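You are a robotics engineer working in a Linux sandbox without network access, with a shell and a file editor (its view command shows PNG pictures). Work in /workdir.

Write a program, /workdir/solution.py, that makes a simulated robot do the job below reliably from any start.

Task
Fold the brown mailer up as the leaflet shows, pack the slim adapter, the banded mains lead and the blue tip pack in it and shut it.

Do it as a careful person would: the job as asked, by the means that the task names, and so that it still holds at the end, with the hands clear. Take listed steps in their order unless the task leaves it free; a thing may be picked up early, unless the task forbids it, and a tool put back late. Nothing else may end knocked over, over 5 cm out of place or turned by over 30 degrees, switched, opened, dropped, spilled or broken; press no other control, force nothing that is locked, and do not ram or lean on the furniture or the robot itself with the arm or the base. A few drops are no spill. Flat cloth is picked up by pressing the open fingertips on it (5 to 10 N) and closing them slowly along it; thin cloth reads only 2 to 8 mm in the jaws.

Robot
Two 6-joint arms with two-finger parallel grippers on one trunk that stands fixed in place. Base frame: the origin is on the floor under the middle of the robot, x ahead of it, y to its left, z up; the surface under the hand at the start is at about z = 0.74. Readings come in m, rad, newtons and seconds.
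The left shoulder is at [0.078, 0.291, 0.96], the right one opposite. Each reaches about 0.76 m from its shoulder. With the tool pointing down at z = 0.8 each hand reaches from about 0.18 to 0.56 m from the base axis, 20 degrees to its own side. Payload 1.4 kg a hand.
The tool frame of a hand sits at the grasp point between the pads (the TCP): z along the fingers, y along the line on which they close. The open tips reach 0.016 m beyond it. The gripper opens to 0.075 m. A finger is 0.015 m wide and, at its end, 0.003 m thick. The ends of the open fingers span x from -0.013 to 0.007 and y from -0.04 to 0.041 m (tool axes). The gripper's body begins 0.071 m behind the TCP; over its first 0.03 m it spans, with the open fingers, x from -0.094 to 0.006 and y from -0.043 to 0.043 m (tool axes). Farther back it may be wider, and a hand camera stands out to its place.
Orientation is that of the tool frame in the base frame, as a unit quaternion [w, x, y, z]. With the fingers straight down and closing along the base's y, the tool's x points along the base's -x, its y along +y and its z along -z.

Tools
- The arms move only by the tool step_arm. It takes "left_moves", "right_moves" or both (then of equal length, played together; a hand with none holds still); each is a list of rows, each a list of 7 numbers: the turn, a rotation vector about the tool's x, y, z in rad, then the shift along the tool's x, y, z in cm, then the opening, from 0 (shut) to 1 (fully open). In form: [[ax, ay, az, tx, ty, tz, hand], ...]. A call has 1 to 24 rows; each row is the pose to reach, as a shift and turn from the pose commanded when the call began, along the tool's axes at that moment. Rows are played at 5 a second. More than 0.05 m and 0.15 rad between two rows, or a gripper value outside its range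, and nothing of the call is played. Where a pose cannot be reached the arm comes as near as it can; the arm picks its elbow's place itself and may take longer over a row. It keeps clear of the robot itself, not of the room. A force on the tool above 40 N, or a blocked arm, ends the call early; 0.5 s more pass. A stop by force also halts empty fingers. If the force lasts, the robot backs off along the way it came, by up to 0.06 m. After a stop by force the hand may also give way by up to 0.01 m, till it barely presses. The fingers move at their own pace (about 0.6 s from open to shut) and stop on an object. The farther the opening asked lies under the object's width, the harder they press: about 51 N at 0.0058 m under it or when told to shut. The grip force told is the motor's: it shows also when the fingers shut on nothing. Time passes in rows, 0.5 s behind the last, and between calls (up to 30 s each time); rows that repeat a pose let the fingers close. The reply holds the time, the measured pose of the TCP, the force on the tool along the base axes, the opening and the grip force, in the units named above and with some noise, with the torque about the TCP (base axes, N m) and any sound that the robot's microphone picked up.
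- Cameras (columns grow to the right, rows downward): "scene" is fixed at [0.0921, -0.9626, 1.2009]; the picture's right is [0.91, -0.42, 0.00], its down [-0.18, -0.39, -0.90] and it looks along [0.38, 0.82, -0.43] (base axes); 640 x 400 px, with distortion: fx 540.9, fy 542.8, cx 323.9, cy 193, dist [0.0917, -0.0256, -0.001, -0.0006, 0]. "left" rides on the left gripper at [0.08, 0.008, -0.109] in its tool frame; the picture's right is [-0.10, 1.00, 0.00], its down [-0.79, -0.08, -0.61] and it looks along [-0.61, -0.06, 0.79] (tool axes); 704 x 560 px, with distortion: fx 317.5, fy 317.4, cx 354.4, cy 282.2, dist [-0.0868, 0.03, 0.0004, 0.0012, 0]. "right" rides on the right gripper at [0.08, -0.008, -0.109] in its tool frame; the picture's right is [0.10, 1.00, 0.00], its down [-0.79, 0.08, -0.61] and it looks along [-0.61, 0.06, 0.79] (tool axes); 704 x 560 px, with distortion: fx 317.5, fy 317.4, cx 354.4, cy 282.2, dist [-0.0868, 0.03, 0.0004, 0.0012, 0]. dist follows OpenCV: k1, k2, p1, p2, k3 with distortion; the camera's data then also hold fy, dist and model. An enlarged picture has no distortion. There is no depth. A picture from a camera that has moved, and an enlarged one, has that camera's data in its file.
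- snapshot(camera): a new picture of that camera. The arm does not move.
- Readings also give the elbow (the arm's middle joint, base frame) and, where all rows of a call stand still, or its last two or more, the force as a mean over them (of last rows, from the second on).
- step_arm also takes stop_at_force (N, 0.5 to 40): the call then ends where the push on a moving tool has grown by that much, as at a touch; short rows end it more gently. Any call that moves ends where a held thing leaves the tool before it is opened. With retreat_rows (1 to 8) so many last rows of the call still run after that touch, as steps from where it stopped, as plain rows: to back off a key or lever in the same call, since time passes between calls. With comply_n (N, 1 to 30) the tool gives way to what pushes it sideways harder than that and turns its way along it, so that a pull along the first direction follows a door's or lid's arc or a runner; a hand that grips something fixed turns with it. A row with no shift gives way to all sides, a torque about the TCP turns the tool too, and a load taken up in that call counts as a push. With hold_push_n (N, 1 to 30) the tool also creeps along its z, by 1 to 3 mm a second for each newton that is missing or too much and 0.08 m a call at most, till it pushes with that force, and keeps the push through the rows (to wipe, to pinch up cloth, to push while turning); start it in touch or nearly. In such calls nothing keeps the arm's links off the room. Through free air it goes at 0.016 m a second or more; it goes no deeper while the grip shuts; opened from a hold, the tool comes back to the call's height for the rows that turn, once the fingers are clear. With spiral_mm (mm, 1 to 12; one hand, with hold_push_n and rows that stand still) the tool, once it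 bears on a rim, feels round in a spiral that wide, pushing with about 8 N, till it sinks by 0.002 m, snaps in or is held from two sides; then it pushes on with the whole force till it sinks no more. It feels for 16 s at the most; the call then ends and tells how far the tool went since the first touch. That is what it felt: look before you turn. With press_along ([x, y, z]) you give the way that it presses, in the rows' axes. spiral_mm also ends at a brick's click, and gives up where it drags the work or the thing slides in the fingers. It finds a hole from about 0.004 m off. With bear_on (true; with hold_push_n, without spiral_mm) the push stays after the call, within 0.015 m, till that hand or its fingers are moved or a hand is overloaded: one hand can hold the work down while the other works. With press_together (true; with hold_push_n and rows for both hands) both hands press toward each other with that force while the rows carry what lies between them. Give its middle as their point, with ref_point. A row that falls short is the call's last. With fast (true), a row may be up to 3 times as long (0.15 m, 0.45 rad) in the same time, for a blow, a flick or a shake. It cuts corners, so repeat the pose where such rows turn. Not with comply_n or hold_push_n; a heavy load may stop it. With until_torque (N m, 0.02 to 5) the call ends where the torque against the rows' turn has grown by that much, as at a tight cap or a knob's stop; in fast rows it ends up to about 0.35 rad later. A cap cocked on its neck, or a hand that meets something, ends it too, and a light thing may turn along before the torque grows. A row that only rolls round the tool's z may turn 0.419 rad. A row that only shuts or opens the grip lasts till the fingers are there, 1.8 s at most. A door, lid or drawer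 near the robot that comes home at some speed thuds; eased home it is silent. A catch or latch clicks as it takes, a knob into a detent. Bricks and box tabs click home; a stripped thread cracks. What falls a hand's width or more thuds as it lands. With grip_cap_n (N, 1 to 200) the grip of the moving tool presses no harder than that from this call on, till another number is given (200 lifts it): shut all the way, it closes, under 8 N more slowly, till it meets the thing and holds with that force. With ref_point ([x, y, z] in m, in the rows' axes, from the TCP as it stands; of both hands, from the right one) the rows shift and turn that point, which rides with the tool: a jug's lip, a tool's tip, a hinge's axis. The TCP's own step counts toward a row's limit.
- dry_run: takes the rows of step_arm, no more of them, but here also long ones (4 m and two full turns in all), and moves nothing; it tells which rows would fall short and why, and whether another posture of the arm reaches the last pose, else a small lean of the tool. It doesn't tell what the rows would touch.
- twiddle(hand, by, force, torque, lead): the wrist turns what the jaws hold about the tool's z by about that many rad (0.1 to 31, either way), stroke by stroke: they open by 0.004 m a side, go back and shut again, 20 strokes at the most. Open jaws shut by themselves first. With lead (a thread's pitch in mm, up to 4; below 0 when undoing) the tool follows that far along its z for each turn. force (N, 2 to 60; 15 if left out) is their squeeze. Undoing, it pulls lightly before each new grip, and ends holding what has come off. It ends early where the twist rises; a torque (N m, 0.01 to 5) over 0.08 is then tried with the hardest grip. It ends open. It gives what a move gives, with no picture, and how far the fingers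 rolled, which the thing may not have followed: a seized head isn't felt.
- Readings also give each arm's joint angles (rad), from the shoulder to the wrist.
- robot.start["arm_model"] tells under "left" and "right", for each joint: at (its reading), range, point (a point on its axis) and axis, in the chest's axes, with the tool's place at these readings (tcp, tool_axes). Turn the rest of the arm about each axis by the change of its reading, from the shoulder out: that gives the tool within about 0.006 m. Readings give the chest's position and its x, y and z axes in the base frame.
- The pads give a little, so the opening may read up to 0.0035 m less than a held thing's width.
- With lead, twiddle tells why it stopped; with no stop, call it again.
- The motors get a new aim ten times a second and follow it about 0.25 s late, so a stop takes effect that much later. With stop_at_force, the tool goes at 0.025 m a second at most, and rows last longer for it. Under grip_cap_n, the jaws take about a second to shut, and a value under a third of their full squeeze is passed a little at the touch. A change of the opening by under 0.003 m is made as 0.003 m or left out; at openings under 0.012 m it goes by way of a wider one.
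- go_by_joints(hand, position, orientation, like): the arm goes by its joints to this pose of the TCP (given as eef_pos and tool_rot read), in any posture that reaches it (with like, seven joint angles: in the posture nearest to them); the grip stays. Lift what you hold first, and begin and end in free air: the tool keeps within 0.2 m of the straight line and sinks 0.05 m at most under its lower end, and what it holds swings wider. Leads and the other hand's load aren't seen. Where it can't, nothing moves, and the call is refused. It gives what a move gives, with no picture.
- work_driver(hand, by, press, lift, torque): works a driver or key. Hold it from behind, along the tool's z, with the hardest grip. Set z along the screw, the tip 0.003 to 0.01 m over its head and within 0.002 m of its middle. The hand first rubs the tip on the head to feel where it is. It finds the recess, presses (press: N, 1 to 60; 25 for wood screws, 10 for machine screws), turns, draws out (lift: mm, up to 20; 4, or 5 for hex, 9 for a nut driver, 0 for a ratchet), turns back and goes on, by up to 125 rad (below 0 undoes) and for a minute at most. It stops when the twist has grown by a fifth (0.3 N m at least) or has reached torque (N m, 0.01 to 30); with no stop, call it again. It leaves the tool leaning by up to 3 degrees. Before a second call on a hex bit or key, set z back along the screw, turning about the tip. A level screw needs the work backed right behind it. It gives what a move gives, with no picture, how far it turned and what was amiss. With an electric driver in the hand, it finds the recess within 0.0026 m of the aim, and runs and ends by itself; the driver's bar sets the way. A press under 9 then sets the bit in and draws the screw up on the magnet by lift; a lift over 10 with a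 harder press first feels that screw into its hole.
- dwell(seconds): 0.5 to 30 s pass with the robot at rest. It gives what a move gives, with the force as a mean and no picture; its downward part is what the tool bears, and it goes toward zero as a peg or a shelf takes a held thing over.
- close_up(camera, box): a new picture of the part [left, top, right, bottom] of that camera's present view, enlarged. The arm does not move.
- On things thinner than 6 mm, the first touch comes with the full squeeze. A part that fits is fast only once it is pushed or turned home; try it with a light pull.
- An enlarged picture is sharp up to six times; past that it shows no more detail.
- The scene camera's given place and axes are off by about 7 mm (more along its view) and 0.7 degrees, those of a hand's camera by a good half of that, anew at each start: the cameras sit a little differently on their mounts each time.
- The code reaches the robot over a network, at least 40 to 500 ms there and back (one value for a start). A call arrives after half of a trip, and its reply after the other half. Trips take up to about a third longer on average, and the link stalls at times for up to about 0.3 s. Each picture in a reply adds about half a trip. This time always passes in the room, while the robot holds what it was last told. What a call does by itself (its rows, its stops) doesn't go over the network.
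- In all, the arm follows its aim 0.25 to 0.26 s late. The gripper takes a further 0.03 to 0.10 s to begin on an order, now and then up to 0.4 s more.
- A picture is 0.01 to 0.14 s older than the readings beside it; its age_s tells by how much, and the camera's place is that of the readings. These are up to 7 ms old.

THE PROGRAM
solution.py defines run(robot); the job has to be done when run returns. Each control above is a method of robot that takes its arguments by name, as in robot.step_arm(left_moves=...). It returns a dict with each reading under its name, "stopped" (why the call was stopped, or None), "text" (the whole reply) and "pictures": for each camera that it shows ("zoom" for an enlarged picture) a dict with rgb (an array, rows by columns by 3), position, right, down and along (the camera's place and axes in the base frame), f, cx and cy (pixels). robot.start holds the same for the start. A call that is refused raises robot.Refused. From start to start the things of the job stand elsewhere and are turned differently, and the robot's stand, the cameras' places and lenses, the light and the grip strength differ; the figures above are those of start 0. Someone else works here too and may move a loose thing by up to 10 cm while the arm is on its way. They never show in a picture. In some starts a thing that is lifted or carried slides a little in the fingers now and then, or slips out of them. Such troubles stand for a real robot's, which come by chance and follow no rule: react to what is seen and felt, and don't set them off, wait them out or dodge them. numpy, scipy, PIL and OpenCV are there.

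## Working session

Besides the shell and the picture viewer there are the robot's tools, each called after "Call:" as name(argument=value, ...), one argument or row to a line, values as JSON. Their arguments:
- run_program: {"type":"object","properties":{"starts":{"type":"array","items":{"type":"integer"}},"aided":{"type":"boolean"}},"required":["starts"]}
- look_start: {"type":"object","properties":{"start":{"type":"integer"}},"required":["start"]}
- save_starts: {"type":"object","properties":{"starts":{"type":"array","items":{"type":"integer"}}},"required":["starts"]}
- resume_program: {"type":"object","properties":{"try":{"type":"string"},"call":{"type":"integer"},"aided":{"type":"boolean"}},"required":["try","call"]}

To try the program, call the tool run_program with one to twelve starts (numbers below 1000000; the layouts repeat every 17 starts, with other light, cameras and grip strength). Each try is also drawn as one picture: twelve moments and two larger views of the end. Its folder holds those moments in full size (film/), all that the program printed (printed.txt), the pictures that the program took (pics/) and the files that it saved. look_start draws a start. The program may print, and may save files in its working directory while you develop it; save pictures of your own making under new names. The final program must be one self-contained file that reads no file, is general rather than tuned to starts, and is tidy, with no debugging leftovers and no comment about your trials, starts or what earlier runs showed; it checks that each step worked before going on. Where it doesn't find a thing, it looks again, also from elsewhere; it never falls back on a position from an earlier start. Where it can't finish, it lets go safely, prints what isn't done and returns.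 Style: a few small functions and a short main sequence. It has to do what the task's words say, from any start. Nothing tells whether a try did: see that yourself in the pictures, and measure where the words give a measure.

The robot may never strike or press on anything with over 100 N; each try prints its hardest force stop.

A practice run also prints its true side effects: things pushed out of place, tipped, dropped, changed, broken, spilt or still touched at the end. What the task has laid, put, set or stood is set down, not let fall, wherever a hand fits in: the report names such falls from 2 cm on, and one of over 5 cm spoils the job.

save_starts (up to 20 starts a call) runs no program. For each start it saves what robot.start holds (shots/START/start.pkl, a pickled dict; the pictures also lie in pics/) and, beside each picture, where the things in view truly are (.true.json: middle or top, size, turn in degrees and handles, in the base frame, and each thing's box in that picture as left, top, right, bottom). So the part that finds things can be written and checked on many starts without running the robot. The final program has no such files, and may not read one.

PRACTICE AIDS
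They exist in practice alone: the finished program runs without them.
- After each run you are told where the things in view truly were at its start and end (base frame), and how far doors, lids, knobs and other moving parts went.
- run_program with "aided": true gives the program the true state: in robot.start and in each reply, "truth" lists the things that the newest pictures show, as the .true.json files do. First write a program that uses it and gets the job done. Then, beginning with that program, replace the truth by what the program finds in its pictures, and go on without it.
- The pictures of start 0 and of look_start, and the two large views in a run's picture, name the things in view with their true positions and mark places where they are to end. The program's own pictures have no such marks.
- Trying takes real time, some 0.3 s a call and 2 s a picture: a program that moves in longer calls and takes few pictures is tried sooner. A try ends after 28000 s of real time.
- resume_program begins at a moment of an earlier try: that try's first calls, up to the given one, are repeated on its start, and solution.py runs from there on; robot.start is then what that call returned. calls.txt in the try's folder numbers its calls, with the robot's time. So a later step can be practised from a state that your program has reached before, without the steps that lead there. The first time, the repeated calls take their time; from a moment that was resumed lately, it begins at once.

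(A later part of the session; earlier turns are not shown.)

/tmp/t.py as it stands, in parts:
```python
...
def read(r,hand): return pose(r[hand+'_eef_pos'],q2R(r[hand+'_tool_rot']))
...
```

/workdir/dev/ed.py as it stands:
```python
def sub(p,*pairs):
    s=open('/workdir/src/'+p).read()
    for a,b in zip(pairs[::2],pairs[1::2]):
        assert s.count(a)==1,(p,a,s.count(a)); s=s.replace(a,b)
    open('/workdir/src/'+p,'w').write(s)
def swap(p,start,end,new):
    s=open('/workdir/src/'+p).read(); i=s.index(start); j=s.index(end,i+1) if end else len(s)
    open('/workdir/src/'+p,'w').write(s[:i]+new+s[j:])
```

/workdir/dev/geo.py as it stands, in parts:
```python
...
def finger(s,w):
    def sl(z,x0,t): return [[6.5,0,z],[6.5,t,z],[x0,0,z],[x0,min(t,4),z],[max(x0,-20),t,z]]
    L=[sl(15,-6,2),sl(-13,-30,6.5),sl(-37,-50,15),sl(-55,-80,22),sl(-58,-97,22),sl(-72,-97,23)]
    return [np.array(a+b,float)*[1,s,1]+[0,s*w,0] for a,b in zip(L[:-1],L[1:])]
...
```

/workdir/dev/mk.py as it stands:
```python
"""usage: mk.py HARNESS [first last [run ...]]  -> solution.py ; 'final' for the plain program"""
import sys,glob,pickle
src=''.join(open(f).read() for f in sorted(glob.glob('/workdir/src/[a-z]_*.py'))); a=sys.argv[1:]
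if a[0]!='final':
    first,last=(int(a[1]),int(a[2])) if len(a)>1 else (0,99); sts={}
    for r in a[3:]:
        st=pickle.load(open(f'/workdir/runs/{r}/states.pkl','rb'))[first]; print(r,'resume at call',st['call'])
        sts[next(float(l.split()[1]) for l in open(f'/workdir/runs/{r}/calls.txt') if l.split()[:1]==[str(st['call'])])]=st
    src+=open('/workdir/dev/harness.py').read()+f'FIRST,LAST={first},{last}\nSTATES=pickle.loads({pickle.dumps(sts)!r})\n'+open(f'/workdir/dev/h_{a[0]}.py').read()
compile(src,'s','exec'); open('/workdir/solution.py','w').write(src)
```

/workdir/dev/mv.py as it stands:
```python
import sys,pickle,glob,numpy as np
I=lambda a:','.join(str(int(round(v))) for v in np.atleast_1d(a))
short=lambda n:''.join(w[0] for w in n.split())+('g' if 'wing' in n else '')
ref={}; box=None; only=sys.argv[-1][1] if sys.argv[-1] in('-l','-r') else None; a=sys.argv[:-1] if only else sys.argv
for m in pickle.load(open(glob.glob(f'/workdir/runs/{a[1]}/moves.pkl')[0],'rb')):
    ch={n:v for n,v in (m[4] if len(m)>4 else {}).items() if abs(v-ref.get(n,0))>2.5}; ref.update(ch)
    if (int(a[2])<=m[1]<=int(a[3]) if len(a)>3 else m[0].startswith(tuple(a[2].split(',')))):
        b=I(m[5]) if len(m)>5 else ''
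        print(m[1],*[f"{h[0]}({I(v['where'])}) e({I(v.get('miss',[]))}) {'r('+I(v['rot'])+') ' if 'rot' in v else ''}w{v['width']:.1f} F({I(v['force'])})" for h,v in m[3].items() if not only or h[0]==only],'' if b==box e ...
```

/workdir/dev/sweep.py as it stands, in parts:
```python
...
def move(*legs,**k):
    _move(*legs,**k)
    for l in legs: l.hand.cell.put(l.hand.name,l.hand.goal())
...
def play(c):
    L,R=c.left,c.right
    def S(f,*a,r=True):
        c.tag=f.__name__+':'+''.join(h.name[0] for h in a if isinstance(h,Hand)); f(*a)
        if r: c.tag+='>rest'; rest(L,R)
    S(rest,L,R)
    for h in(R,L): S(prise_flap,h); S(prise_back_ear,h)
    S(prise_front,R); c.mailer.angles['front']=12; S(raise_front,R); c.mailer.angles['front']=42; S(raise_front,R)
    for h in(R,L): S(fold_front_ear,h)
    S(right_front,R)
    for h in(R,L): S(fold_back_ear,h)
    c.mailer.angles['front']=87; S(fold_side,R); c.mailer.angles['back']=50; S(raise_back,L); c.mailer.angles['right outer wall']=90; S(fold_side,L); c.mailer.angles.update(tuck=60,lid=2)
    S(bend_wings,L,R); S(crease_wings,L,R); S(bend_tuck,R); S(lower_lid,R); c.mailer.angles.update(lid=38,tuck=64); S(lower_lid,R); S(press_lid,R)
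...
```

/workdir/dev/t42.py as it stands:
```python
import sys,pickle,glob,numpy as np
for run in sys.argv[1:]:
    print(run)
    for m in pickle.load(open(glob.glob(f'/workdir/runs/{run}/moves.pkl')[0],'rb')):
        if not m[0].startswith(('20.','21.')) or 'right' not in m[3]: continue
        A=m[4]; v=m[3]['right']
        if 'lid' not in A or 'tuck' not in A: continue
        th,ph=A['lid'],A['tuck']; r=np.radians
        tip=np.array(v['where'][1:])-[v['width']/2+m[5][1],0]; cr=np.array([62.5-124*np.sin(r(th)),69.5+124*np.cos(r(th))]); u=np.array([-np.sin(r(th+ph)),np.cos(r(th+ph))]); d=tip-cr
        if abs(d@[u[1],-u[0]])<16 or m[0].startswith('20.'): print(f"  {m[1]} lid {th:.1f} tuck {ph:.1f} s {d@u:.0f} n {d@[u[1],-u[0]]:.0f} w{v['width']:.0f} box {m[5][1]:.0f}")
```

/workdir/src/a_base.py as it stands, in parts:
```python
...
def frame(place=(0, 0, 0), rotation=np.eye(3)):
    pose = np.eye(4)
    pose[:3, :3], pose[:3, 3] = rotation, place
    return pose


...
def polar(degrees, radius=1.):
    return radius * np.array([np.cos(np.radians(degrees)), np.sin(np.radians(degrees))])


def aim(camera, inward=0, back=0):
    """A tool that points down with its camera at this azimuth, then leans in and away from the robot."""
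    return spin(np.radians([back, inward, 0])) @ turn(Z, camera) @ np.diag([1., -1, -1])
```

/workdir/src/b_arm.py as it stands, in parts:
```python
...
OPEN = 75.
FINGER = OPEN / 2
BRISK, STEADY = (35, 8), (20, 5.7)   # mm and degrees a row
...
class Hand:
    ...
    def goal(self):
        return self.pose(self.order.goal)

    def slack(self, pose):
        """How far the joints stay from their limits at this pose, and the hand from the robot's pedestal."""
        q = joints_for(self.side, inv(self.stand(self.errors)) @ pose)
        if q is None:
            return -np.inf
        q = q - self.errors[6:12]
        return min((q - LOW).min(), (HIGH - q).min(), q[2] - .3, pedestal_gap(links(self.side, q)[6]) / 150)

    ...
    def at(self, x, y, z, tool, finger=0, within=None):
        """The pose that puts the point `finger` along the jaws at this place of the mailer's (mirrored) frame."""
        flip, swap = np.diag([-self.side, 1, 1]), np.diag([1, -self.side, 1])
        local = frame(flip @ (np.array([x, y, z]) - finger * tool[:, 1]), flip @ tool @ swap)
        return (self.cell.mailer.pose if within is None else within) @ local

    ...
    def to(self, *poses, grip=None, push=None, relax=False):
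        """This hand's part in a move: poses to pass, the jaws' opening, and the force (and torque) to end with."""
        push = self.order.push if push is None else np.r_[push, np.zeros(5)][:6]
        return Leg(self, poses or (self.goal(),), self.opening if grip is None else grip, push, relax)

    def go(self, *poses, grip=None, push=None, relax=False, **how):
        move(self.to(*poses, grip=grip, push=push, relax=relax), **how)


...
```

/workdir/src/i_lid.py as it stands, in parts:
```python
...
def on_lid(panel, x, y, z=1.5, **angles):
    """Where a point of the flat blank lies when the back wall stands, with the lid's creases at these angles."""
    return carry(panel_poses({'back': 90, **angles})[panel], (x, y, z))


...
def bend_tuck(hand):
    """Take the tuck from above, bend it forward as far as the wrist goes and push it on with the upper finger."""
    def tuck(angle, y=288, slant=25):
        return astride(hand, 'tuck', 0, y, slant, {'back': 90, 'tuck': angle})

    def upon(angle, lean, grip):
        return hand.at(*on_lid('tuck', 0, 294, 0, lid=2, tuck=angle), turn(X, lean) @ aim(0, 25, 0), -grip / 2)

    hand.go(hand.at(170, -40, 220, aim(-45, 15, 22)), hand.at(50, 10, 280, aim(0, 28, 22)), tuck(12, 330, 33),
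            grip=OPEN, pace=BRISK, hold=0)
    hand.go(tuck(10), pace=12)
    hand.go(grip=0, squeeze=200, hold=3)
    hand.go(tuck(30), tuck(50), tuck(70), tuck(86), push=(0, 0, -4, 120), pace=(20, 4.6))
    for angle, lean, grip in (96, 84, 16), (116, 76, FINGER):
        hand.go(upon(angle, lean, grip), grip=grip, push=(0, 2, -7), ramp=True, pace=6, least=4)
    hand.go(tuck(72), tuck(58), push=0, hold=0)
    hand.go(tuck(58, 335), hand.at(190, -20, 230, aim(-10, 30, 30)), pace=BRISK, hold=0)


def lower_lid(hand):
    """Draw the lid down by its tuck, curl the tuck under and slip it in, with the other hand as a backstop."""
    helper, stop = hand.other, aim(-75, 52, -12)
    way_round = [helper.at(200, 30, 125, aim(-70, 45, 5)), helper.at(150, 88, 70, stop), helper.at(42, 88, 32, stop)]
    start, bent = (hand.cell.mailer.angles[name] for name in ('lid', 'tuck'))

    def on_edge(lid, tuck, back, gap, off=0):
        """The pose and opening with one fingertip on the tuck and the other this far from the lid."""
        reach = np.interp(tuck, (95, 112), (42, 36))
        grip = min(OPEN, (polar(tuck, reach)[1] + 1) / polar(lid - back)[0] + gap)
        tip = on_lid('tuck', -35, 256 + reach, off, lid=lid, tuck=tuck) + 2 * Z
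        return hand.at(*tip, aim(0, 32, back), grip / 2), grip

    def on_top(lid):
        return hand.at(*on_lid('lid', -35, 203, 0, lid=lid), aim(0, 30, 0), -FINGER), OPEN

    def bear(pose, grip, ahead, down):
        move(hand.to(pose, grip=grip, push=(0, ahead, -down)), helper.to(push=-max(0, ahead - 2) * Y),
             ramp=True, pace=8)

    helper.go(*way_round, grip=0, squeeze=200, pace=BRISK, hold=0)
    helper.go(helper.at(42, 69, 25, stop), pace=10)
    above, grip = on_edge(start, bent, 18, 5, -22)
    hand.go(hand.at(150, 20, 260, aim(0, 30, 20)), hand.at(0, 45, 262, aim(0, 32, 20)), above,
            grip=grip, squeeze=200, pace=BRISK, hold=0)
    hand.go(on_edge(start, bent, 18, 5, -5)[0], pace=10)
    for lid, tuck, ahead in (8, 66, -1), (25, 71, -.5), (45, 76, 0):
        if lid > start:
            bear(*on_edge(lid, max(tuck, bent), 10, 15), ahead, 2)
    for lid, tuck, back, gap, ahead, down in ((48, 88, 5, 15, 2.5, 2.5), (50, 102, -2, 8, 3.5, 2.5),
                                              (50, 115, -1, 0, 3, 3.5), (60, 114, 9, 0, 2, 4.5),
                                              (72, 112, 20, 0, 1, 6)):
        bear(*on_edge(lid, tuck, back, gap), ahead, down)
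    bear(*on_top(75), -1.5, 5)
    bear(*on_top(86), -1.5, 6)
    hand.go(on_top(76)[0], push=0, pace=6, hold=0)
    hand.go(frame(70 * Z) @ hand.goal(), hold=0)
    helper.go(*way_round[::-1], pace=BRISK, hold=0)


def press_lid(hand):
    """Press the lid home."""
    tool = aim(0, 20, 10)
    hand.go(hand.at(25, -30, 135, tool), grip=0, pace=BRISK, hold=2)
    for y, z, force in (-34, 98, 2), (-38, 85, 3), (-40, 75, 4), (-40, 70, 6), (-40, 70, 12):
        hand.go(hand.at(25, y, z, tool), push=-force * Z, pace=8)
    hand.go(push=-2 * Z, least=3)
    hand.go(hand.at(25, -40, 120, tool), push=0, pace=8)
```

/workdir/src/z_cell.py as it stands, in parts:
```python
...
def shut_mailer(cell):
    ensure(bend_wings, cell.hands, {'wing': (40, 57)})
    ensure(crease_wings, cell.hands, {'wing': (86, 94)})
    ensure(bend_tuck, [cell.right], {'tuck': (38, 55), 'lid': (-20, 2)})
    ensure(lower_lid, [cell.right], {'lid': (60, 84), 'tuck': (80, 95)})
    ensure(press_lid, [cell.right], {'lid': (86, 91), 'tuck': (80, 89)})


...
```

```bash
cd /workdir; python3 - <<'E'
exec(open('dev/ed.py').read())
swap('i_lid.py','def lower_lid','def press_lid','''def lower_lid(hand):
    """Curl the tuck under, swing the lid down by its edge and slip the tuck in; the other hand is a backstop."""
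    helper, stop = hand.other, aim(-75, 52, -12)
    way_round = [helper.at(200, 30, 125, aim(-70, 45, 5)), helper.at(150, 88, 70, stop), helper.at(42, 88, 32, stop)]
    start, bent = (hand.cell.mailer.angles[name] for name in ('lid', 'tuck'))
    ajar = max(12, start + 3)

    def on_edge(lid, tuck, gap, off=0):
        """The pose and opening with one fingertip on the tuck and the other this far from the lid."""
        reach, rise, inward, back = (np.interp(lid, (12, 50, 72), each)
                                     for each in ((42, 37, 36), (5, 2, 2), (46, 30, 30), (-4, -1, 20)))
        grip = min(OPEN, (polar(tuck, reach)[1] + 1) / polar(lid - back)[0] + gap)
        tip = on_lid('tuck', -35, 256 + reach, off, lid=lid, tuck=tuck) + rise * Z
        return hand.at(*tip, aim(0, inward, back), grip / 2), grip

    def on_top(lid):
        return hand.at(*on_lid('lid', -35, 203, 0, lid=lid), aim(0, 30, 0), -FINGER), OPEN

    curl = [(*on_edge(ajar - 3, max(72, bent), 15), 1.2, ajar), (*on_edge(ajar, 92, 15), 2.5, ajar + 12),
            (*on_edge(min(ajar, 50), 114, 10), 3.5, ajar + 12)]
    swing = [(*on_edge(lid, 114, 0), force, slant)
             for lid, force, slant in ((16, 3.5, 0), (33, 4, 15), (50, 4.5, 35), (60, 5, 24), (72, 6, 9)) if lid > start]
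    helper.go(*way_round, grip=0, squeeze=200, pace=BRISK, hold=0)
    helper.go(helper.at(42, 69, 25, stop), pace=10)
    above, grip = on_edge(start, bent, 15, -22)
    hand.go(hand.at(150, 20, 260, aim(0, 30, 20)), hand.at(0, 45, 260, aim(0, 45, 8)), above,
            grip=grip, squeeze=200, pace=BRISK, hold=0)
    hand.go(on_edge(start, bent, 15, -5)[0], pace=10)
    for pose, grip, force, slant in *curl, *swing, (*on_top(75), 5, -16), (*on_top(86), 6, -14):
        down, ahead = polar(slant, force)
        move(hand.to(pose, grip=grip, push=(0, ahead, -down)), helper.to(push=-max(0, ahead - 2) * Y),
             ramp=True, pace=8)
        if hand.miss() > 17:
            break
    hand.go(hand.pose() @ frame(-15 * Z), push=0, pace=6, hold=0)
    hand.go(hand.goal() @ frame(-70 * Z), hold=0)
    helper.go(*way_round[::-1], push=0, pace=BRISK, hold=0)


''')
sub('i_lid.py',"""tuck(12, 330, 33),
            grip=OPEN, pace=BRISK, hold=0)
    hand.go(tuck(10), pace=12)""","""tuck(start, 330, 33),
            grip=OPEN, pace=BRISK, hold=0)
    hand.go(tuck(start), pace=12)""","hand.go(tuck(30), tuck(50), tuck(70), tuck(86), push","hand.go(*map(tuck, np.linspace(start, 86, 5)[1:]), push",
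'''upper finger."""
    def tuck''','''upper finger."""
    start = max(11, hand.cell.mailer.angles['tuck'])

    def tuck''')
sub('b_arm.py',"    def slack(self, pose):","    def miss(self):\n        return norm((self.pose() - self.goal())[:3, 3])\n\n    def slack(self, pose):")
sub('z_cell.py',"(38, 55)","(48, 60)")
E
cd dev; python3 sweep.py "[(385,0),(365,80),(395,-8),(375,88)]" | grep -E "==|tuck|lid|TROUBLE"; cd ..; python3 dev/mk.py truth 20 99 095_start4 095_start2
```

```text
== 385 0 calls 334 rows 1788
   bend_tuck:r  m0.17r4
== 365 80 calls 334 rows 1782
   lower_lid:r  m0.08l4
== 395 -8 calls 334 rows 1792
   bend_tuck:r  m0.16r4
== 375 88 calls 334 rows 1784
   lower_lid:r  m-0.01l4
095_start4 resume at call 465
095_start2 resume at call 455
```

Call:
resume_program(
  try="095_start4",
  call=465,
  aided=true,
)

```text
start 4: the program ran to its end; ended at 775 s after 56 calls; force stops 0; side effects: sample box flap is still touched; picture: runs/107_start4/film.png
truly, at the start (base frame, m): brown mailer middle [0.407, -0.023, 0.741], turned -67.0 degrees; slim adapter middle [0.328, 0.297, 0.753], turned 65.0 degrees; brown mailer inside top [0.411, -0.021, 0.743], turned -67.0 degrees; banded mains lead middle [0.544, 0.308, 0.749], turned -49.0 degrees; blue tip pack middle [0.474, -0.341, 0.749], turned -38.0 degrees; brown mailer left inner wall middle [0.325, 0.173, 0.741], turned to 0.0 degrees (shut 90.0, open 0.0); brown mailer front wall middle [0.317, -0.06, 0.741], turned to 0.0 degrees (shut 90.0, open 0.0); brown mailer left wall top middle [0.339, 0.139, 0.741], turned to 0.0 degrees (shut 90.0, open 0.0); brown mailer left outer wall middle [0.354, 0.104, 0.741], turned to 0.0 degrees (shut 90.0, open 0.0); brown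 mailer right front ear middle [0.367, -0.179, 0.741], turned to -0.0 degrees (shut 90.0, open 0.0); brown mailer left back ear middle [0.446, 0.134, 0.741], turned to 0.0 degrees (shut 90.0, open 0.0); brown mailer right outer wall middle [0.46, -0.149, 0.741], turned to 0.0 degrees (shut 90.0, open 0.0); brown mailer left front ear middle [0.268, 0.059, 0.741], turned to -0.0 degrees (shut 90.0, open 0.0); brown mailer right wall top middle [0.474, -0.184, 0.741], turned to 0.0 degrees (shut 90.0, open 0.0); brown mailer left lid wing middle [0.542, 0.161, 0.741], turned to 0.0 degrees (shut 90.0, open 0.0); brown mailer right inner wall middle [0.489, -0.218, 0.741], turned to 0.0 degrees (shut 90.0, open 0.0)
truly, at the end (base frame, m): brown mailer middle [0.344, -0.12, 0.741], turned -145.0 degrees; slim adapter middle [0.386, -0.093, 0.756], turned -57.0 degrees; brown mailer inside top [0.347, -0.123, 0.743], turned -145.0 degrees; banded mains lead middle [0.347, -0.122, 0.752], turned -52.0 degrees; blue tip pack middle [0.293, -0.135, 0.752], turned -56.0 degrees; brown mailer tuck flap middle [0.361, -0.144, 0.942], turned to 71.7 degrees (shut 90.0, open 0.0); brown mailer lid middle [0.379, -0.17, 0.872], turned to 1.5 degrees (shut 90.0, open 0.0); brown mailer right lid wing middle [0.289, -0.2, 0.872], turned to 92.8 degrees (shut 90.0, open 0.0); brown mailer left lid wing middle [0.439, -0.098, 0.872], turned to 93.1 degrees (shut 90.0, open 0.0); brown mailer right wall top middle [0.262, -0.177, 0.81], turned to 81.4 degrees (shut 90.0, open 0.0); brown mailer back wall middle [0.38, -0.172, 0.776], turned to 90.7 degrees (shut 90.0, open 0.0); brown mailer right inner wall middle [0.265, -0.175, 0.777], turned to 97.9 degrees (shut 90.0, open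 0.0); brown mailer right outer wall middle [0.259, -0.179, 0.776], turned to 89.7 degrees (shut 90.0, open 0.0); brown mailer left wall top middle [0.427, -0.063, 0.81], turned to 82.0 degrees (shut 90.0, open 0.0); brown mailer front wall middle [0.308, -0.067, 0.775], turned to 89.6 degrees (shut 90.0, open 0.0); brown mailer left inner wall middle [0.424, -0.065, 0.777], turned to 97.4 degrees (shut 90.0, open 0.0)
truly, parts that move: brown mailer left inner wall turns from 90 (shut) to 0 (open) degrees: 0 at the start, 0 to 97.7 on the way, 97.4 at the end; brown mailer front wall turns from 90 (shut) to 0 (open) degrees: 0 at the start, 0 to 89.6 on the way, 89.6 at the end; brown mailer left wall top turns from 90 (shut) to 0 (open) degrees: 0 at the start, 0 to 82 on the way, 82 at the end; brown mailer left outer wall turns from 90 (shut) to 0 (open) degrees: 0 at the start, 0 to 89.7 on the way, 89.6 at the end; brown mailer right front ear turns from 90 (shut) to 0 (open) degrees: -0 at the start, -0 to 89.6 on the way, 89.6 at the end; brown mailer left back ear turns from 90 (shut) to 0 (open) degrees: 0 at the start, 0 to 0 on the way, 0 at the end; brown mailer right outer wall turns from 90 (shut) to 0 (open) degrees: 0 at the start, 0 to 89.7 on the way, 89.7 at the end; brown mailer left front ear turns from 90 (shut) to 0 (open) degrees: -0 at the start, -0 to 89.6 on the way, 89.6 at the end
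20 t56 | STOP 484 3 (right hand): the held thing left the tool; the comma | 21 l5 t68 moved 122,-28,-58
lower_lid: a place is out of the left hand's reach
21#1 l4 ERR 0,4,-1
lower_lid: a place is out of the left hand's reach
21#2 l4 ERR 0,3,-1
lower_lid: a place is out of the left hand's reach
21#3 l4 ERR 0,3,-1
lower_lid: a place is out of the left hand's reach
21#4 l4 ERR 0,3,-1
Stopped because the lid would not fold. The mailer is not shut.
t 775 calls 521 real 136
```

```bash
cd /workdir/dev; python3 mv.py 107_start4 21. -r | cut -c1-90; python3 t42.py 107_start4 | tail -14
```

```text
477 [-2,-1,0]
478 
479 r(-38,67,234) e(-1,5,-5) r(2,0,0) w50.7 F(-5,-3,-4) 
480 r(-34,55,222) e(1,0,-3) r(0,0,0) w50.7 F(7,3,1) 
481 r(-35,35,205) e(1,3,2) r(1,0,0) w56.8 F(7,2,2)  l8 t73
482 r(-34,29,187) e(2,3,2) r(0,0,-1) w59.8 F(4,1,3)  t96
483 r(-33,31,168) e(3,2,-3) r(-1,-1,-1) w51.0 F(0,-1,4)  l5 t118
484 r(-34,25,167) e() w42.5 F(-1,0,2)  l9 t122
485 r(-35,21,166) e(2,5,-1) r(0,0,0) w41.5 F(5,1,3) [-1,-5,0]
486 r(-34,11,149) e(1,14,5) r(3,0,-1) w44.9 F(5,3,4)  l17 t130
487 r(-38,16,126) e(-3,31,10) r(7,2,-1) w56.4 F(-1,-2,11) [-2,-6,0] l10 t125
488 r(-32,21,135) e(-4,5,-4) r(1,0,0) w55.1 F(4,5,-2) [0,-12,-1] l3 t119
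489 r(12,3,184) e(6,-4,-14) r(-1,-2,0) w55.8 F(-1,0,-5) [33,-18,-2] l-9
490 [35,-20,-2]
491 r(158,-40,203) e(-4,3,3) r(1,0,1) w75.1 F(4,2,2) [120,-31,-57] l2 t72
496 r(30,24,204) e(-3,0,4) r(0,1,1) w74.8 F(0,0,2) [1,-3,1]
497 r(30,25,204) e(-3,0,4) r(0,1,1) w74.8 F(0,0,1) 
498 r(30,25,204) e(-3,0,4) r(0,1,1) w74.8 F(0,0,1) 
499 r(30,25,204) e(-3,0,4) r(0,1,1) w74.8 F(0,-1,1) 
502 r(29,24,204) e(-3,0,4) r(0,1,1) w74.8 F(0,0,1) [0,-4,1]
503 r(29,24,204) e(-3,0,4) r(0,1,1) w74.8 F(0,0,2) 
504 r(29,24,204) e(-3,0,4) r(0,1,1) w74.8 F(0,0,2) 
505 r(29,24,204) e(-3,0,4) r(0,1,1) w74.8 F(0,1,2) 
508 r(29,25,204) e(-3,0,4) r(0,1,1) w74.8 F(0,0,1) [0,-3,1]
509 r(29,25,204) e(-3,0,4) r(0,1,1) w74.8 F(1,-1,1) 
510 r(29,25,204) e(-3,0,4) r(0,1,1) w74.8 F(0,-1,0) 
511 r(29,25,204) e(-3,0,4) r(0,1,1) w74.8 F(0,0,1) 
514 r(29,25,204) e(-3,0,4) r(0,1,1) w74.8 F(-1,0,0) 
515 r(29,25,204) e(-3,0,4) r(0,1,1) w74.8 F(-2,1,1) 
516 r(29,25,204) e(-3,0,4) r(0,1,1) w74.8 F(1,1,1) 
517 r(29,25,204) e(-3,0,4) r(0,1,1) w74.8 F(0,0,1) 
520 r(29,25,204) e(-3,0,4) r(0,1,1) w74.8 F(0,0,0) 
521 r(29,25,204) e(-3,0,4) r(0,1,1) w74.8 F(0,0,2) 
  502 lid 1.5 tuck 71.7 s 68 n -10 w75 box -4
  503 lid 1.5 tuck 71.7 s 68 n -10 w75 box -4
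  504 lid 1.5 tuck 71.7 s 68 n -10 w75 box -4
  505 lid 1.5 tuck 71.7 s 68 n -10 w75 box -4
  508 lid 1.5 tuck 71.7 s 68 n -10 w75 box -3
  509 lid 1.5 tuck 71.7 s 68 n -10 w75 box -3
  510 lid 1.5 tuck 71.7 s 68 n -10 w75 box -3
  511 lid 1.5 tuck 71.7 s 68 n -10 w75 box -3
  514 lid 1.5 tuck 71.7 s 68 n -10 w75 box -3
  515 lid 1.5 tuck 71.7 s 68 n -10 w75 box -3
  516 lid 1.5 tuck 71.7 s 68 n -10 w75 box -3
  517 lid 1.5 tuck 71.7 s 68 n -10 w75 box -3
  520 lid 1.5 tuck 71.7 s 68 n -10 w75 box -3
  521 lid 1.5 tuck 71.7 s 68 n -10 w75 box -3
```

```bash
cd /workdir; python3 - <<'E'
exec(open('dev/ed.py').read())
swap('i_lid.py','def lower_lid','def press_lid','''def lower_lid(hand):
    """Draw the lid down by its tuck, curl the tuck under and slip it in, with the other hand as a backstop."""
    helper, stop = hand.other, aim(-75, 52, -12)
    start, bent = (hand.cell.mailer.angles[name] for name in ('lid', 'tuck'))

    def on_edge(lid, tuck, back, gap, off=0):
        """The pose and opening with one fingertip on the tuck and the other this far from the lid."""
        grip = min(OPEN, (polar(tuck, 37)[1] + 1) / polar(lid - back)[0] + gap)
        tip = on_lid('tuck', -35, 293, off, lid=lid, tuck=tuck) + 2 * Z
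        return hand.at(*tip, aim(0, 32, back), grip / 2), grip

    def on_top(lid):
        return hand.at(*on_lid('lid', -35, 203, 0, lid=lid), aim(0, 30, 0), -FINGER), OPEN

    above, opening = on_edge(start, bent, 18, 5, -22)
    way_over = [hand.at(150, 20, 260, aim(0, 30, 20)), hand.at(0, 45, 262, aim(0, 32, 20)), above]
    way_round = [helper.at(200, 30, 125, aim(-70, 45, 5)), helper.at(150, 88, 70, stop), helper.at(42, 88, 32, stop)]
    helper.go(*way_round, grip=0, squeeze=200, pace=BRISK, hold=0)
    helper.go(helper.at(42, 69, 25, stop), pace=10)
    hand.go(*way_over, grip=opening, squeeze=200, pace=BRISK, hold=0)
    hand.go(on_edge(start, bent, 18, 5, -5)[0], pace=10)
    steps = [(*on_edge(max(lid, start + 3), max(tuck, bent), 10, 15), ahead, down)
             for lid, tuck, ahead, down in ((7, 68, -1, 2), (13, 79, -.7, 3), (30, 82, 0, 3), (46, 84, 1.2, 3))]
    steps += [(*on_edge(50, 101, -2, 8), 3.5, 2.5), (*on_edge(50, 113, -1, 0), 3, 3.5), (*on_edge(60, 112, 9, 0), 2, 4.5),
              (*on_edge(72, 110, 20, 0), 1, 6), (*on_top(75), -1.5, 5), (*on_top(86), -1.5, 6)]
    for pose, grip, ahead, down in steps:
        move(hand.to(pose, grip=grip, push=(0, ahead, -down)), helper.to(push=-max(0, ahead - 2) * Y),
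             ramp=True, pace=8)
        if hand.miss() > 17:
            break
    hand.go(frame(20 * Z) @ hand.pose(), grip=OPEN, push=0, pace=6, hold=0)
    hand.go(frame(25 * Z) @ above, way_over[0], pace=(28, 8), hold=0)
    helper.go(*way_round[::-1], push=0, pace=BRISK, hold=0)


''')
sub('i_lid.py',"(96, 84, 16), (116, 76, FINGER):\n        hand.go(upon(angle, lean, grip), grip=grip, push=(0, 2, -7)","(95, 84, 16), (107, 80, FINGER):\n        hand.go(upon(angle, lean, grip), grip=grip, push=(0, 1.7, -6.7)","hand.go(tuck(72), tuck(58), push=0, hold=0)\n    hand.go(tuck(58, 335)","hand.go(tuck(72), tuck(54), push=0, hold=0)\n    hand.go(tuck(54, 335)")
sub('z_cell.py',"(48, 60)","(40, 53)")
E
sed -i "s/tuck=60,lid=2/tuck=53,lid=2/" dev/sweep.py; cd dev; python3 sweep.py "[(385,0),(365,80),(395,-8),(375,88)]" | grep -E "==|tuck|lid|TROUBLE"; cd ..; python3 dev/mk.py truth 20 99 095_start4 106_start14 106_start10 106_start11 106_start16
```

```text
== 385 0 calls 336 rows 1819
   bend_tuck:r  m0.17r4
== 365 80 calls 336 rows 1812
   lower_lid:r  m0.08l4
== 395 -8 calls 336 rows 1821
   bend_tuck:r  m0.16r4
== 375 88 calls 336 rows 1815
   lower_lid:r  m-0.01l4
095_start4 resume at call 465
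106_start14 resume at call 470
106_start10 resume at call 544
106_start11 resume at call 500
106_start16 resume at call 468
```

Call:
resume_program(
  try="095_start4",
  call=465,
  aided=true,
)

```text
start 4: the program ran to its end; ended at 772 s after 42 calls; force stops 0; side effects: none; picture: runs/108_start4/film.png
truly, at the start (base frame, m): brown mailer middle [0.407, -0.023, 0.741], turned -67.0 degrees; slim adapter middle [0.328, 0.297, 0.753], turned 65.0 degrees; brown mailer inside top [0.411, -0.021, 0.743], turned -67.0 degrees; banded mains lead middle [0.544, 0.308, 0.749], turned -49.0 degrees; blue tip pack middle [0.474, -0.341, 0.749], turned -38.0 degrees; brown mailer left inner wall middle [0.325, 0.173, 0.741], turned to 0.0 degrees (shut 90.0, open 0.0); brown mailer front wall middle [0.317, -0.06, 0.741], turned to 0.0 degrees (shut 90.0, open 0.0); brown mailer left wall top middle [0.339, 0.139, 0.741], turned to 0.0 degrees (shut 90.0, open 0.0); brown mailer left outer wall middle [0.354, 0.104, 0.741], turned to 0.0 degrees (shut 90.0, open 0.0); brown mailer right front ear middle [0.367, -0.179, 0.741], turned to -0.0 degrees (shut 90.0, open 0.0); brown mailer left back ear middle [0.446, 0.134, 0.741], turned to 0.0 degrees (shut 90.0, open 0.0); brown mailer right outer wall middle [0.46, -0.149, 0.741], turned to 0.0 degrees (shut 90.0, open 0.0); brown mailer left front ear middle [0.268, 0.059, 0.741], turned to -0.0 degrees (shut 90.0, open 0.0); brown mailer right wall top middle [0.474, -0.184, 0.741], turned to 0.0 degrees (shut 90.0, open 0.0); brown mailer left lid wing middle [0.542, 0.161, 0.741], turned to 0.0 degrees (shut 90.0, open 0.0); brown mailer right inner wall middle [0.489, -0.218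, 0.741], turned to 0.0 degrees (shut 90.0, open 0.0)
truly, at the end (base frame, m): brown mailer middle [0.366, 0.0, 0.741], turned -86.0 degrees; brown mailer right wall top middle [0.373, -0.1, 0.81], turned to 81.7 degrees (shut 90.0, open 0.0); brown mailer left wall top middle [0.359, 0.1, 0.81], turned to 82.5 degrees (shut 90.0, open 0.0); brown mailer right front ear middle [0.337, -0.102, 0.775], turned to 89.6 degrees (shut 90.0, open 0.0); brown mailer right lid wing middle [0.373, -0.09, 0.782], turned to 93.0 degrees (shut 90.0, open 0.0); brown mailer right outer wall middle [0.373, -0.103, 0.776], turned to 89.7 degrees (shut 90.0, open 0.0); brown mailer right inner wall middle [0.372, -0.096, 0.777], turned to 97.6 degrees (shut 90.0, open 0.0); brown mailer left outer wall middle [0.359, 0.103, 0.776], turned to 89.6 degrees (shut 90.0, open 0.0); brown mailer left lid wing middle [0.361, 0.091, 0.782], turned to 93.4 degrees (shut 90.0, open 0.0); brown mailer left front ear middle [0.324, 0.098, 0.775], turned to 89.6 degrees (shut 90.0, open 0.0); brown mailer left inner wall middle [0.359, 0.096, 0.777], turned to 96.8 degrees (shut 90.0, open 0.0); brown mailer lid middle [0.367, 0.0, 0.807], turned to 91.5 degrees (shut 90.0, open 0.0); brown mailer front wall middle [0.302, -0.004, 0.775], turned to 89.3 degrees (shut 90.0, open 0.0); brown mailer tuck flap middle [0.305, -0.004, 0.774], turned to 88.1 degrees (shut 90.0, open 0.0); brown mailer back wall middle [0.429, 0.004, 0.776], turned to 90.6 degrees (shut 90.0, open 0.0); leaflet middle [0.711, -0.356, 0.873], turned -82.0 degrees
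truly, parts that move: brown mailer left inner wall turns from 90 (shut) to 0 (open) degrees: 0 at the start, 0 to 97.7 on the way, 96.8 at the end; brown mailer front wall turns from 90 (shut) to 0 (open) degrees: 0 at the start, 0 to 90.8 on the way, 89.3 at the end; brown mailer left wall top turns from 90 (shut) to 0 (open) degrees: 0 at the start, 0 to 82.5 on the way, 82.5 at the end; brown mailer left outer wall turns from 90 (shut) to 0 (open) degrees: 0 at the start, 0 to 89.7 on the way, 89.6 at the end; brown mailer right front ear turns from 90 (shut) to 0 (open) degrees: -0 at the start, -0 to 89.6 on the way, 89.6 at the end; brown mailer left back ear turns from 90 (shut) to 0 (open) degrees: 0 at the start, 0 to 0 on the way, 0 at the end; brown mailer right outer wall turns from 90 (shut) to 0 (open) degrees: 0 at the start, 0 to 89.7 on the way, 89.7 at the end; brown mailer left front ear turns from 90 (shut) to 0 (open) degrees: -0 at the start, -0 to 89.6 on the way, 89.6 at the end
20 t49 | 21 l90 t100 !t89 | 22 l90 !t88
The mailer is folded, packed and shut.
t 772 calls 507 real 96
```

```bash
cd /workdir/dev; python3 mv.py 108_start4 21. -r | cut -c1-90; python3 t42.py 108_start4 | tail -14
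```

```text
477 [-1,-1,0]
478 [-1,-2,1]
479 r(-36,58,238) e(0,-3,-4) r(-1,0,0) w34.7 F(-4,-4,-3) 
480 r(-32,53,227) e(1,1,-2) r(0,0,0) w34.7 F(5,4,1) 
481 r(-35,35,209) e(-2,-4,-1) r(-1,0,0) w50.7 F(-1,-1,0)  l10 t63
482 r(-37,20,197) e(-2,-4,0) r(-1,1,0) w53.4 F(4,2,4)  l17 t76
483 r(-35,-12,170) e(-2,-6,-1) r(-2,0,0) w53.7 F(3,3,4)  l35
484 r(-34,-30,138) e(0,-6,-3) r(-2,0,0) w60.9 F(1,4,3)  l52
485 r(-35,-18,118) e(0,-3,0) r(-1,0,0) w69.4 F(-7,-2,2)  t98
486 r(-35,-22,117) e(1,-6,2) r(-2,1,0) w55.8 F(0,4,4) [0,-1,1] l55 t104
487 r(-35,-29,106) e(-1,-6,5) r(-1,0,0) w55.8 F(0,0,8)  l61
488 r(-34,-33,88) e(-2,-6,6) r(-1,1,0) w58.5 F(-1,1,4) [0,-1,0] l70
489 r(-31,-34,86) e(3,7,-3) r(2,-1,0) w74.8 F(-1,-3,2)  l76 t100
490 r(-30,-44,72) e(6,1,-3) r(0,-1,0) w74.8 F(3,0,6) [2,-4,2] l91 t89
491 r(-28,-37,94) e(0,4,2) r(0,0,0) w74.5 F(0,0,-2) 
492 r(149,19,263) e(-1,-1,3) r(0,0,-1) w74.5 F(3,3,2) 
493 
494 r(161,-45,198) e(-1,-2,-2) r(-1,0,0) w74.5 F(-3,-1,-3) 
  473 lid 1.6 tuck 49.9 s 97 n -25 w38 box 0
  474 lid 1.6 tuck 49.9 s 112 n -82 w75 box 0
  480 lid 1.7 tuck 49.9 s 38 n 13 w35 box -2
  481 lid 10.3 tuck 63.4 s 32 n 9 w51 box -2
  482 lid 16.7 tuck 75.6 s 31 n 10 w53 box -2
  483 lid 35.0 tuck 76.9 s 27 n 9 w54 box -2
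  484 lid 51.8 tuck 76.4 s 24 n 8 w61 box -2
  485 lid 53.9 tuck 98.3 s 28 n 0 w69 box -2
  486 lid 54.8 tuck 103.8 s 26 n 1 w56 box -1
  487 lid 61.0 tuck 103.4 s 25 n 4 w56 box -1
  488 lid 70.2 tuck 104.8 s 24 n 5 w58 box -1
  489 lid 75.9 tuck 100.5 s 14 n 12 w75 box -1
  490 lid 91.0 tuck 88.6 s -5 n 16 w75 box -4
  491 lid 91.0 tuck 88.6 s -27 n 9 w74 box -4
```

```bash
cd /workdir; python3 - <<'E'
exec(open('dev/ed.py').read())
sub('i_lid.py',"""        grip = min(OPEN, (polar(tuck, 37)[1] + 1) / polar(lid - back)[0] + gap)
        tip = on_lid('tuck', -35, 293, off, lid=lid, tuck=tuck) + 2 * Z""","""        reach = np.interp(tuck, (95, 118), (41, 38))
        grip = min(OPEN, polar(tuck, reach)[1] / polar(lid - back)[0] + gap)
        tip = on_lid('tuck', -35, 256 + reach, off, lid=lid, tuck=tuck) + 2 * Z""",
"((7, 68, -1, 2), (13, 79, -.7, 3), (30, 82, 0, 3), (46, 84, 1.2, 3))","((7, 68, -.5, 2), (13, 78, -.3, 3), (30, 81, .4, 3), (45, 83, 1.5, 3))",
"""[(*on_edge(50, 101, -2, 8), 3.5, 2.5), (*on_edge(50, 113, -1, 0), 3, 3.5), (*on_edge(60, 112, 9, 0), 2, 4.5),
              (*on_edge(72, 110, 20, 0), 1, 6),""","""[(*on_edge(48, 102, -2, 12), 4, 2.5), (*on_edge(48, 120, -1, 6), 4.5, 3), (*on_edge(60, 119, 10, 5), 3.5, 4.5),
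              (*on_edge(72, 116, 20, 4), 2, 6),""")
E
python3 dev/mk.py truth 20 99 095_start4 106_start14 106_start10 106_start11 106_start16 >/dev/null
```

```text
(no output)
```

Call:
resume_program(
  try="095_start4",
  call=465,
  aided=true,
)

```text
start 4: the program ran to its end; ended at 773 s after 42 calls; force stops 0; side effects: none; picture: runs/109_start4/film.png
truly, at the start (base frame, m): brown mailer middle [0.407, -0.023, 0.741], turned -67.0 degrees; slim adapter middle [0.328, 0.297, 0.753], turned 65.0 degrees; brown mailer inside top [0.411, -0.021, 0.743], turned -67.0 degrees; banded mains lead middle [0.544, 0.308, 0.749], turned -49.0 degrees; blue tip pack middle [0.474, -0.341, 0.749], turned -38.0 degrees; brown mailer left inner wall middle [0.325, 0.173, 0.741], turned to 0.0 degrees (shut 90.0, open 0.0); brown mailer front wall middle [0.317, -0.06, 0.741], turned to 0.0 degrees (shut 90.0, open 0.0); brown mailer left wall top middle [0.339, 0.139, 0.741], turned to 0.0 degrees (shut 90.0, open 0.0); brown mailer left outer wall middle [0.354, 0.104, 0.741], turned to 0.0 degrees (shut 90.0, open 0.0); brown mailer right front ear middle [0.367, -0.179, 0.741], turned to -0.0 degrees (shut 90.0, open 0.0); brown mailer left back ear middle [0.446, 0.134, 0.741], turned to 0.0 degrees (shut 90.0, open 0.0); brown mailer right outer wall middle [0.46, -0.149, 0.741], turned to 0.0 degrees (shut 90.0, open 0.0); brown mailer left front ear middle [0.268, 0.059, 0.741], turned to -0.0 degrees (shut 90.0, open 0.0); brown mailer right wall top middle [0.474, -0.184, 0.741], turned to 0.0 degrees (shut 90.0, open 0.0); brown mailer left lid wing middle [0.542, 0.161, 0.741], turned to 0.0 degrees (shut 90.0, open 0.0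); brown mailer right inner wall middle [0.489, -0.218, 0.741], turned to 0.0 degrees (shut 90.0, open 0.0)
truly, at the end (base frame, m): brown mailer middle [0.361, 0.001, 0.741], turned -87.0 degrees; brown mailer right wall top middle [0.366, -0.099, 0.81], turned to 81.4 degrees (shut 90.0, open 0.0); brown mailer left wall top middle [0.357, 0.102, 0.81], turned to 81.9 degrees (shut 90.0, open 0.0); brown mailer right front ear middle [0.331, -0.1, 0.775], turned to 89.6 degrees (shut 90.0, open 0.0); brown mailer right lid wing middle [0.367, -0.089, 0.782], turned to 93.0 degrees (shut 90.0, open 0.0); brown mailer right outer wall middle [0.366, -0.102, 0.776], turned to 89.7 degrees (shut 90.0, open 0.0); brown mailer right inner wall middle [0.366, -0.095, 0.777], turned to 97.9 degrees (shut 90.0, open 0.0); brown mailer left outer wall middle [0.356, 0.105, 0.776], turned to 89.6 degrees (shut 90.0, open 0.0); brown mailer left lid wing middle [0.358, 0.092, 0.782], turned to 93.4 degrees (shut 90.0, open 0.0); brown mailer left front ear middle [0.321, 0.1, 0.775], turned to 89.6 degrees (shut 90.0, open 0.0); brown mailer left inner wall middle [0.357, 0.098, 0.777], turned to 97.4 degrees (shut 90.0, open 0.0); brown mailer lid middle [0.362, 0.002, 0.807], turned to 91.5 degrees (shut 90.0, open 0.0); brown mailer front wall middle [0.297, -0.002, 0.775], turned to 89.3 degrees (shut 90.0, open 0.0); brown mailer tuck flap middle [0.3, -0.001, 0.774], turned to 88.1 degrees (shut 90.0, open 0.0); brown mailer back wall middle [0.425, 0.005, 0.776], turned to 90.6 degrees (shut 90.0, open 0.0); leaflet middle [0.711, -0.356, 0.873], turned -82.0 degrees
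truly, parts that move: brown mailer left inner wall turns from 90 (shut) to 0 (open) degrees: 0 at the start, 0 to 97.7 on the way, 97.4 at the end; brown mailer front wall turns from 90 (shut) to 0 (open) degrees: 0 at the start, 0 to 89.5 on the way, 89.3 at the end; brown mailer left wall top turns from 90 (shut) to 0 (open) degrees: 0 at the start, 0 to 81.9 on the way, 81.9 at the end; brown mailer left outer wall turns from 90 (shut) to 0 (open) degrees: 0 at the start, 0 to 89.7 on the way, 89.6 at the end; brown mailer right front ear turns from 90 (shut) to 0 (open) degrees: -0 at the start, -0 to 89.6 on the way, 89.6 at the end; brown mailer left back ear turns from 90 (shut) to 0 (open) degrees: 0 at the start, 0 to 0 on the way, 0 at the end; brown mailer right outer wall turns from 90 (shut) to 0 (open) degrees: 0 at the start, 0 to 89.7 on the way, 89.7 at the end; brown mailer left front ear turns from 90 (shut) to 0 (open) degrees: -0 at the start, -0 to 89.6 on the way, 89.6 at the end
20 t50 | 21 l90 t100 moved 1,-11,0 !t89 | 22 l90 !t88
The mailer is folded, packed and shut.
t 773 calls 507 real 95
```

Call:
resume_program(
  try="106_start14",
  call=470,
  aided=true,
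)

```text
start 14: the program ran to its end; ended at 1112 s after 90 calls; force stops 0; side effects: none; picture: runs/110_start14/film.png
truly, at the start (base frame, m): brown mailer middle [0.412, 0.002, 0.741], turned -98.0 degrees; slim adapter middle [0.333, 0.317, 0.753], turned -158.0 degrees; brown mailer inside top [0.416, 0.001, 0.743], turned -98.0 degrees; banded mains lead middle [0.585, 0.225, 0.749], turned 165.0 degrees; blue tip pack middle [0.345, -0.379, 0.749], turned 79.0 degrees; brown mailer right front ear middle [0.299, -0.113, 0.741], turned to -0.0 degrees (shut 90.0, open 0.0); brown mailer front wall middle [0.315, 0.015, 0.741], turned to 0.0 degrees (shut 90.0, open 0.0); brown mailer right outer wall middle [0.394, -0.135, 0.741], turned to 0.0 degrees (shut 90.0, open 0.0); brown mailer left front ear middle [0.333, 0.142, 0.741], turned to -0.0 degrees (shut 90.0, open 0.0); brown mailer right wall top middle [0.389, -0.172, 0.741], turned to 0.0 degrees (shut 90.0, open 0.0); brown mailer right inner wall middle [0.384, -0.208, 0.741], turned to 0.0 degrees (shut 90.0, open 0.0); brown mailer left wall top middle [0.436, 0.175, 0.741], turned to 0.0 degrees (shut 90.0, open 0.0); brown mailer left outer wall middle [0.43, 0.138, 0.741], turned to 0.0 degrees (shut 90.0, open 0.0); brown mailer left inner wall middle [0.44, 0.211, 0.741], turned to 0.0 degrees (shut 90.0, open 0.0); brown mailer right back ear middle [0.491, -0.139, 0.741], turned to 0.0 degrees (shut 90.0, open 0.0); brown mailer back wall middle [0.509, -0.012, 0.741], turned to -0.0 degrees (shut 90.0, open 0.0)
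truly, at the end (base frame, m): brown mailer middle [0.365, 0.022, 0.741], turned -89.0 degrees; slim adapter middle [0.371, 0.07, 0.756], turned -180.0 degrees; brown mailer inside top [0.369, 0.022, 0.743], turned -89.0 degrees; banded mains lead middle [0.363, 0.018, 0.752], turned -179.0 degrees; blue tip pack middle [0.352, -0.031, 0.752], turned -179.0 degrees; brown mailer right lid wing middle [0.392, -0.068, 0.866], turned to 93.9 degrees (shut 90.0, open 0.0); brown mailer left lid wing middle [0.388, 0.113, 0.866], turned to 93.3 degrees (shut 90.0, open 0.0); brown mailer right wall top middle [0.367, -0.078, 0.81], turned to 81.9 degrees (shut 90.0, open 0.0); brown mailer left wall top middle [0.363, 0.122, 0.81], turned to 81.8 degrees (shut 90.0, open 0.0); brown mailer tuck flap middle [0.374, 0.022, 0.941], turned to 59.8 degrees (shut 90.0, open 0.0); brown mailer right front ear middle [0.331, -0.079, 0.774], turned to 89.6 degrees (shut 90.0, open 0.0); brown mailer right outer wall middle [0.367, -0.081, 0.776], turned to 89.6 degrees (shut 90.0, open 0.0); brown mailer right inner wall middle [0.367, -0.074, 0.777], turned to 97.4 degrees (shut 90.0, open 0.0); brown mailer left outer wall middle [0.363, 0.126, 0.776], turned to 89.6 degrees (shut 90.0, open 0.0); brown mailer left front ear middle [0.327, 0.122, 0.774], turned to 89.6 degrees (shut 90.0, open 0.0); brown mailer left inner wall middle [0.363, 0.119, 0.777], turned to 97.5 degrees (shut 90.0, open 0.0)
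truly, parts that move: brown mailer right front ear turns from 90 (shut) to 0 (open) degrees: -0 at the start, -76.8 to 162.1 on the way, 89.6 at the end; brown mailer front wall turns from 90 (shut) to 0 (open) degrees: 0 at the start, 0 to 161 on the way, 89.7 at the end; brown mailer right outer wall turns from 90 (shut) to 0 (open) degrees: 0 at the start, -0.1 to 90.4 on the way, 89.6 at the end; brown mailer left front ear turns from 90 (shut) to 0 (open) degrees: -0 at the start, -76.8 to 161.4 on the way, 89.6 at the end; brown mailer right wall top turns from 90 (shut) to 0 (open) degrees: 0 at the start, -1.2 to 99.4 on the way, 81.9 at the end; brown mailer right inner wall turns from 90 (shut) to 0 (open) degrees: 0 at the start, 0 to 110 on the way, 97.4 at the end; brown mailer left wall top turns from 90 (shut) to 0 (open) degrees: 0 at the start, -1.5 to 99.4 on the way, 81.8 at the end; brown mailer left outer wall turns from 90 (shut) to 0 (open) degrees: 0 at the start, 0 to 90.4 on the way, 89.6 at the end
20 t57 !liw98 | 21 l10 t62 !liw98 | 21#1 l10 !liw98 | 21#2 l10 !liw98 | 21#3 l10 !liw98 | 21#4 l10 !liw98
Stopped because the lid would not fold. The mailer is not shut.
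t 1112 calls 560 real 1052
```

```bash
cd /workdir/dev; for r in 109_start4 110_start14; do python3 mv.py $r 21. -r | cut -c1-90 | sed -n 5,14p; python3 t42.py $r | tail -12; done
```

```text
481 r(-34,36,211) e(-1,-1,0) r(0,0,0) w53.0 F(-4,-3,0)  l10 t62
482 r(-35,20,198) e(-1,-2,0) r(-1,0,0) w55.8 F(5,3,4)  l17 t74
483 r(-34,-12,167) e(0,-4,-3) r(-2,0,0) w59.2 F(4,3,4)  l36 t78
484 r(-33,-29,138) e(0,-4,-3) r(-1,0,0) w65.3 F(2,3,2)  l51
485 r(-34,-13,118) e(1,-1,-2) r(0,0,-1) w73.8 F(-8,-3,2) [-1,-1,0] t102
486 r(-34,-14,116) e(1,-5,-1) r(-1,0,0) w56.1 F(-6,-1,6)  t116
487 r(-34,-20,97) e(1,-1,-4) r(0,0,0) w56.4 F(0,2,4)  l65 t121
488 r(-31,-23,79) e(1,-1,-2) r(0,-1,1) w60.2 F(0,2,4)  l76
489 r(-30,-39,87) e(4,2,-3) r(1,-1,0) w72.4 F(-2,-2,2) [-1,-9,1] t100
490 r(-31,-44,73) e(5,1,-3) r(0,-1,0) w72.8 F(3,-2,6) [-1,-10,1] l91 t89
  481 lid 10.4 tuck 61.8 s 33 n 10 w53 box -2
  482 lid 16.8 tuck 74.0 s 32 n 10 w56 box -2
  483 lid 36.0 tuck 77.8 s 28 n 9 w59 box -2
  484 lid 51.4 tuck 77.2 s 25 n 8 w65 box -2
  485 lid 52.8 tuck 102.3 s 29 n 0 w74 box -1
  486 lid 53.2 tuck 116.5 s 28 n -1 w56 box -1
  487 lid 64.8 tuck 121.4 s 26 n 0 w56 box -1
  488 lid 75.5 tuck 118.9 s 22 n -0 w60 box -1
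  489 lid 76.4 tuck 100.3 s 13 n 7 w72 box -9
  490 lid 91.0 tuck 88.6 s -5 n 9 w73 box -10
  491 lid 91.0 tuck 88.6 s -28 n 3 w72 box -10
  494 lid 91.0 tuck 88.6 s -132 n 13 w72 box -10
486 r(-34,35,209) e(-1,-2,-2) r(-1,0,0) w52.6 F(-4,-3,-1)  l8 t69
487 r(-36,20,196) e(-1,-1,-2) r(0,0,0) w55.7 F(4,3,3)  l14 t83
488 r(-35,-9,169) e(-1,-1,-2) r(-1,0,0) w58.5 F(3,3,3)  l32 t88
489 r(-33,-27,138) e(0,-1,-2) r(-1,0,0) w64.8 F(2,3,3)  l47
490 r(-34,-1,121) e(0,11,1) r(2,0,-1) w73.5 F(-7,-4,3)  l40 t121
491 r(-34,6,117) e(1,15,0) r(3,0,-1) w56.6 F(-2,1,4)  l33 t135
492 r(-35,0,107) e(0,19,7) r(4,0,-1) w56.0 F(2,2,4)  l38
493 r(-33,2,127) e(0,-1,1) r(0,0,0) w75.0 F(-1,0,-2)  l28 t108
494 r(149,21,260) e(0,1,0) r(0,0,-1) w75.0 F(4,1,2) [0,-5,0] l12
495  t59
  522 lid 21.1 tuck 114.4 s 75 n -13 w71 box -1
  533 lid 17.2 tuck 76.5 s 37 n 10 w53 box -1
  534 lid 18.8 tuck 84.0 s 38 n 9 w56 box -1
  535 lid 31.5 tuck 92.9 s 40 n 10 w59 box -1
  536 lid 35.1 tuck 103.6 s 53 n 10 w65 box -1
  537 lid 21.1 tuck 114.0 s 75 n -13 w71 box -1
  547 lid 11.6 tuck 59.2 s 40 n 15 w42 box -1
  548 lid 17.1 tuck 77.4 s 37 n 10 w53 box -1
  549 lid 18.5 tuck 83.7 s 37 n 9 w54 box -1
  550 lid 31.1 tuck 93.5 s 40 n 10 w56 box -1
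  551 lid 35.6 tuck 103.6 s 51 n 10 w64 box -1
  552 lid 20.7 tuck 114.4 s 75 n -14 w71 box -1
```

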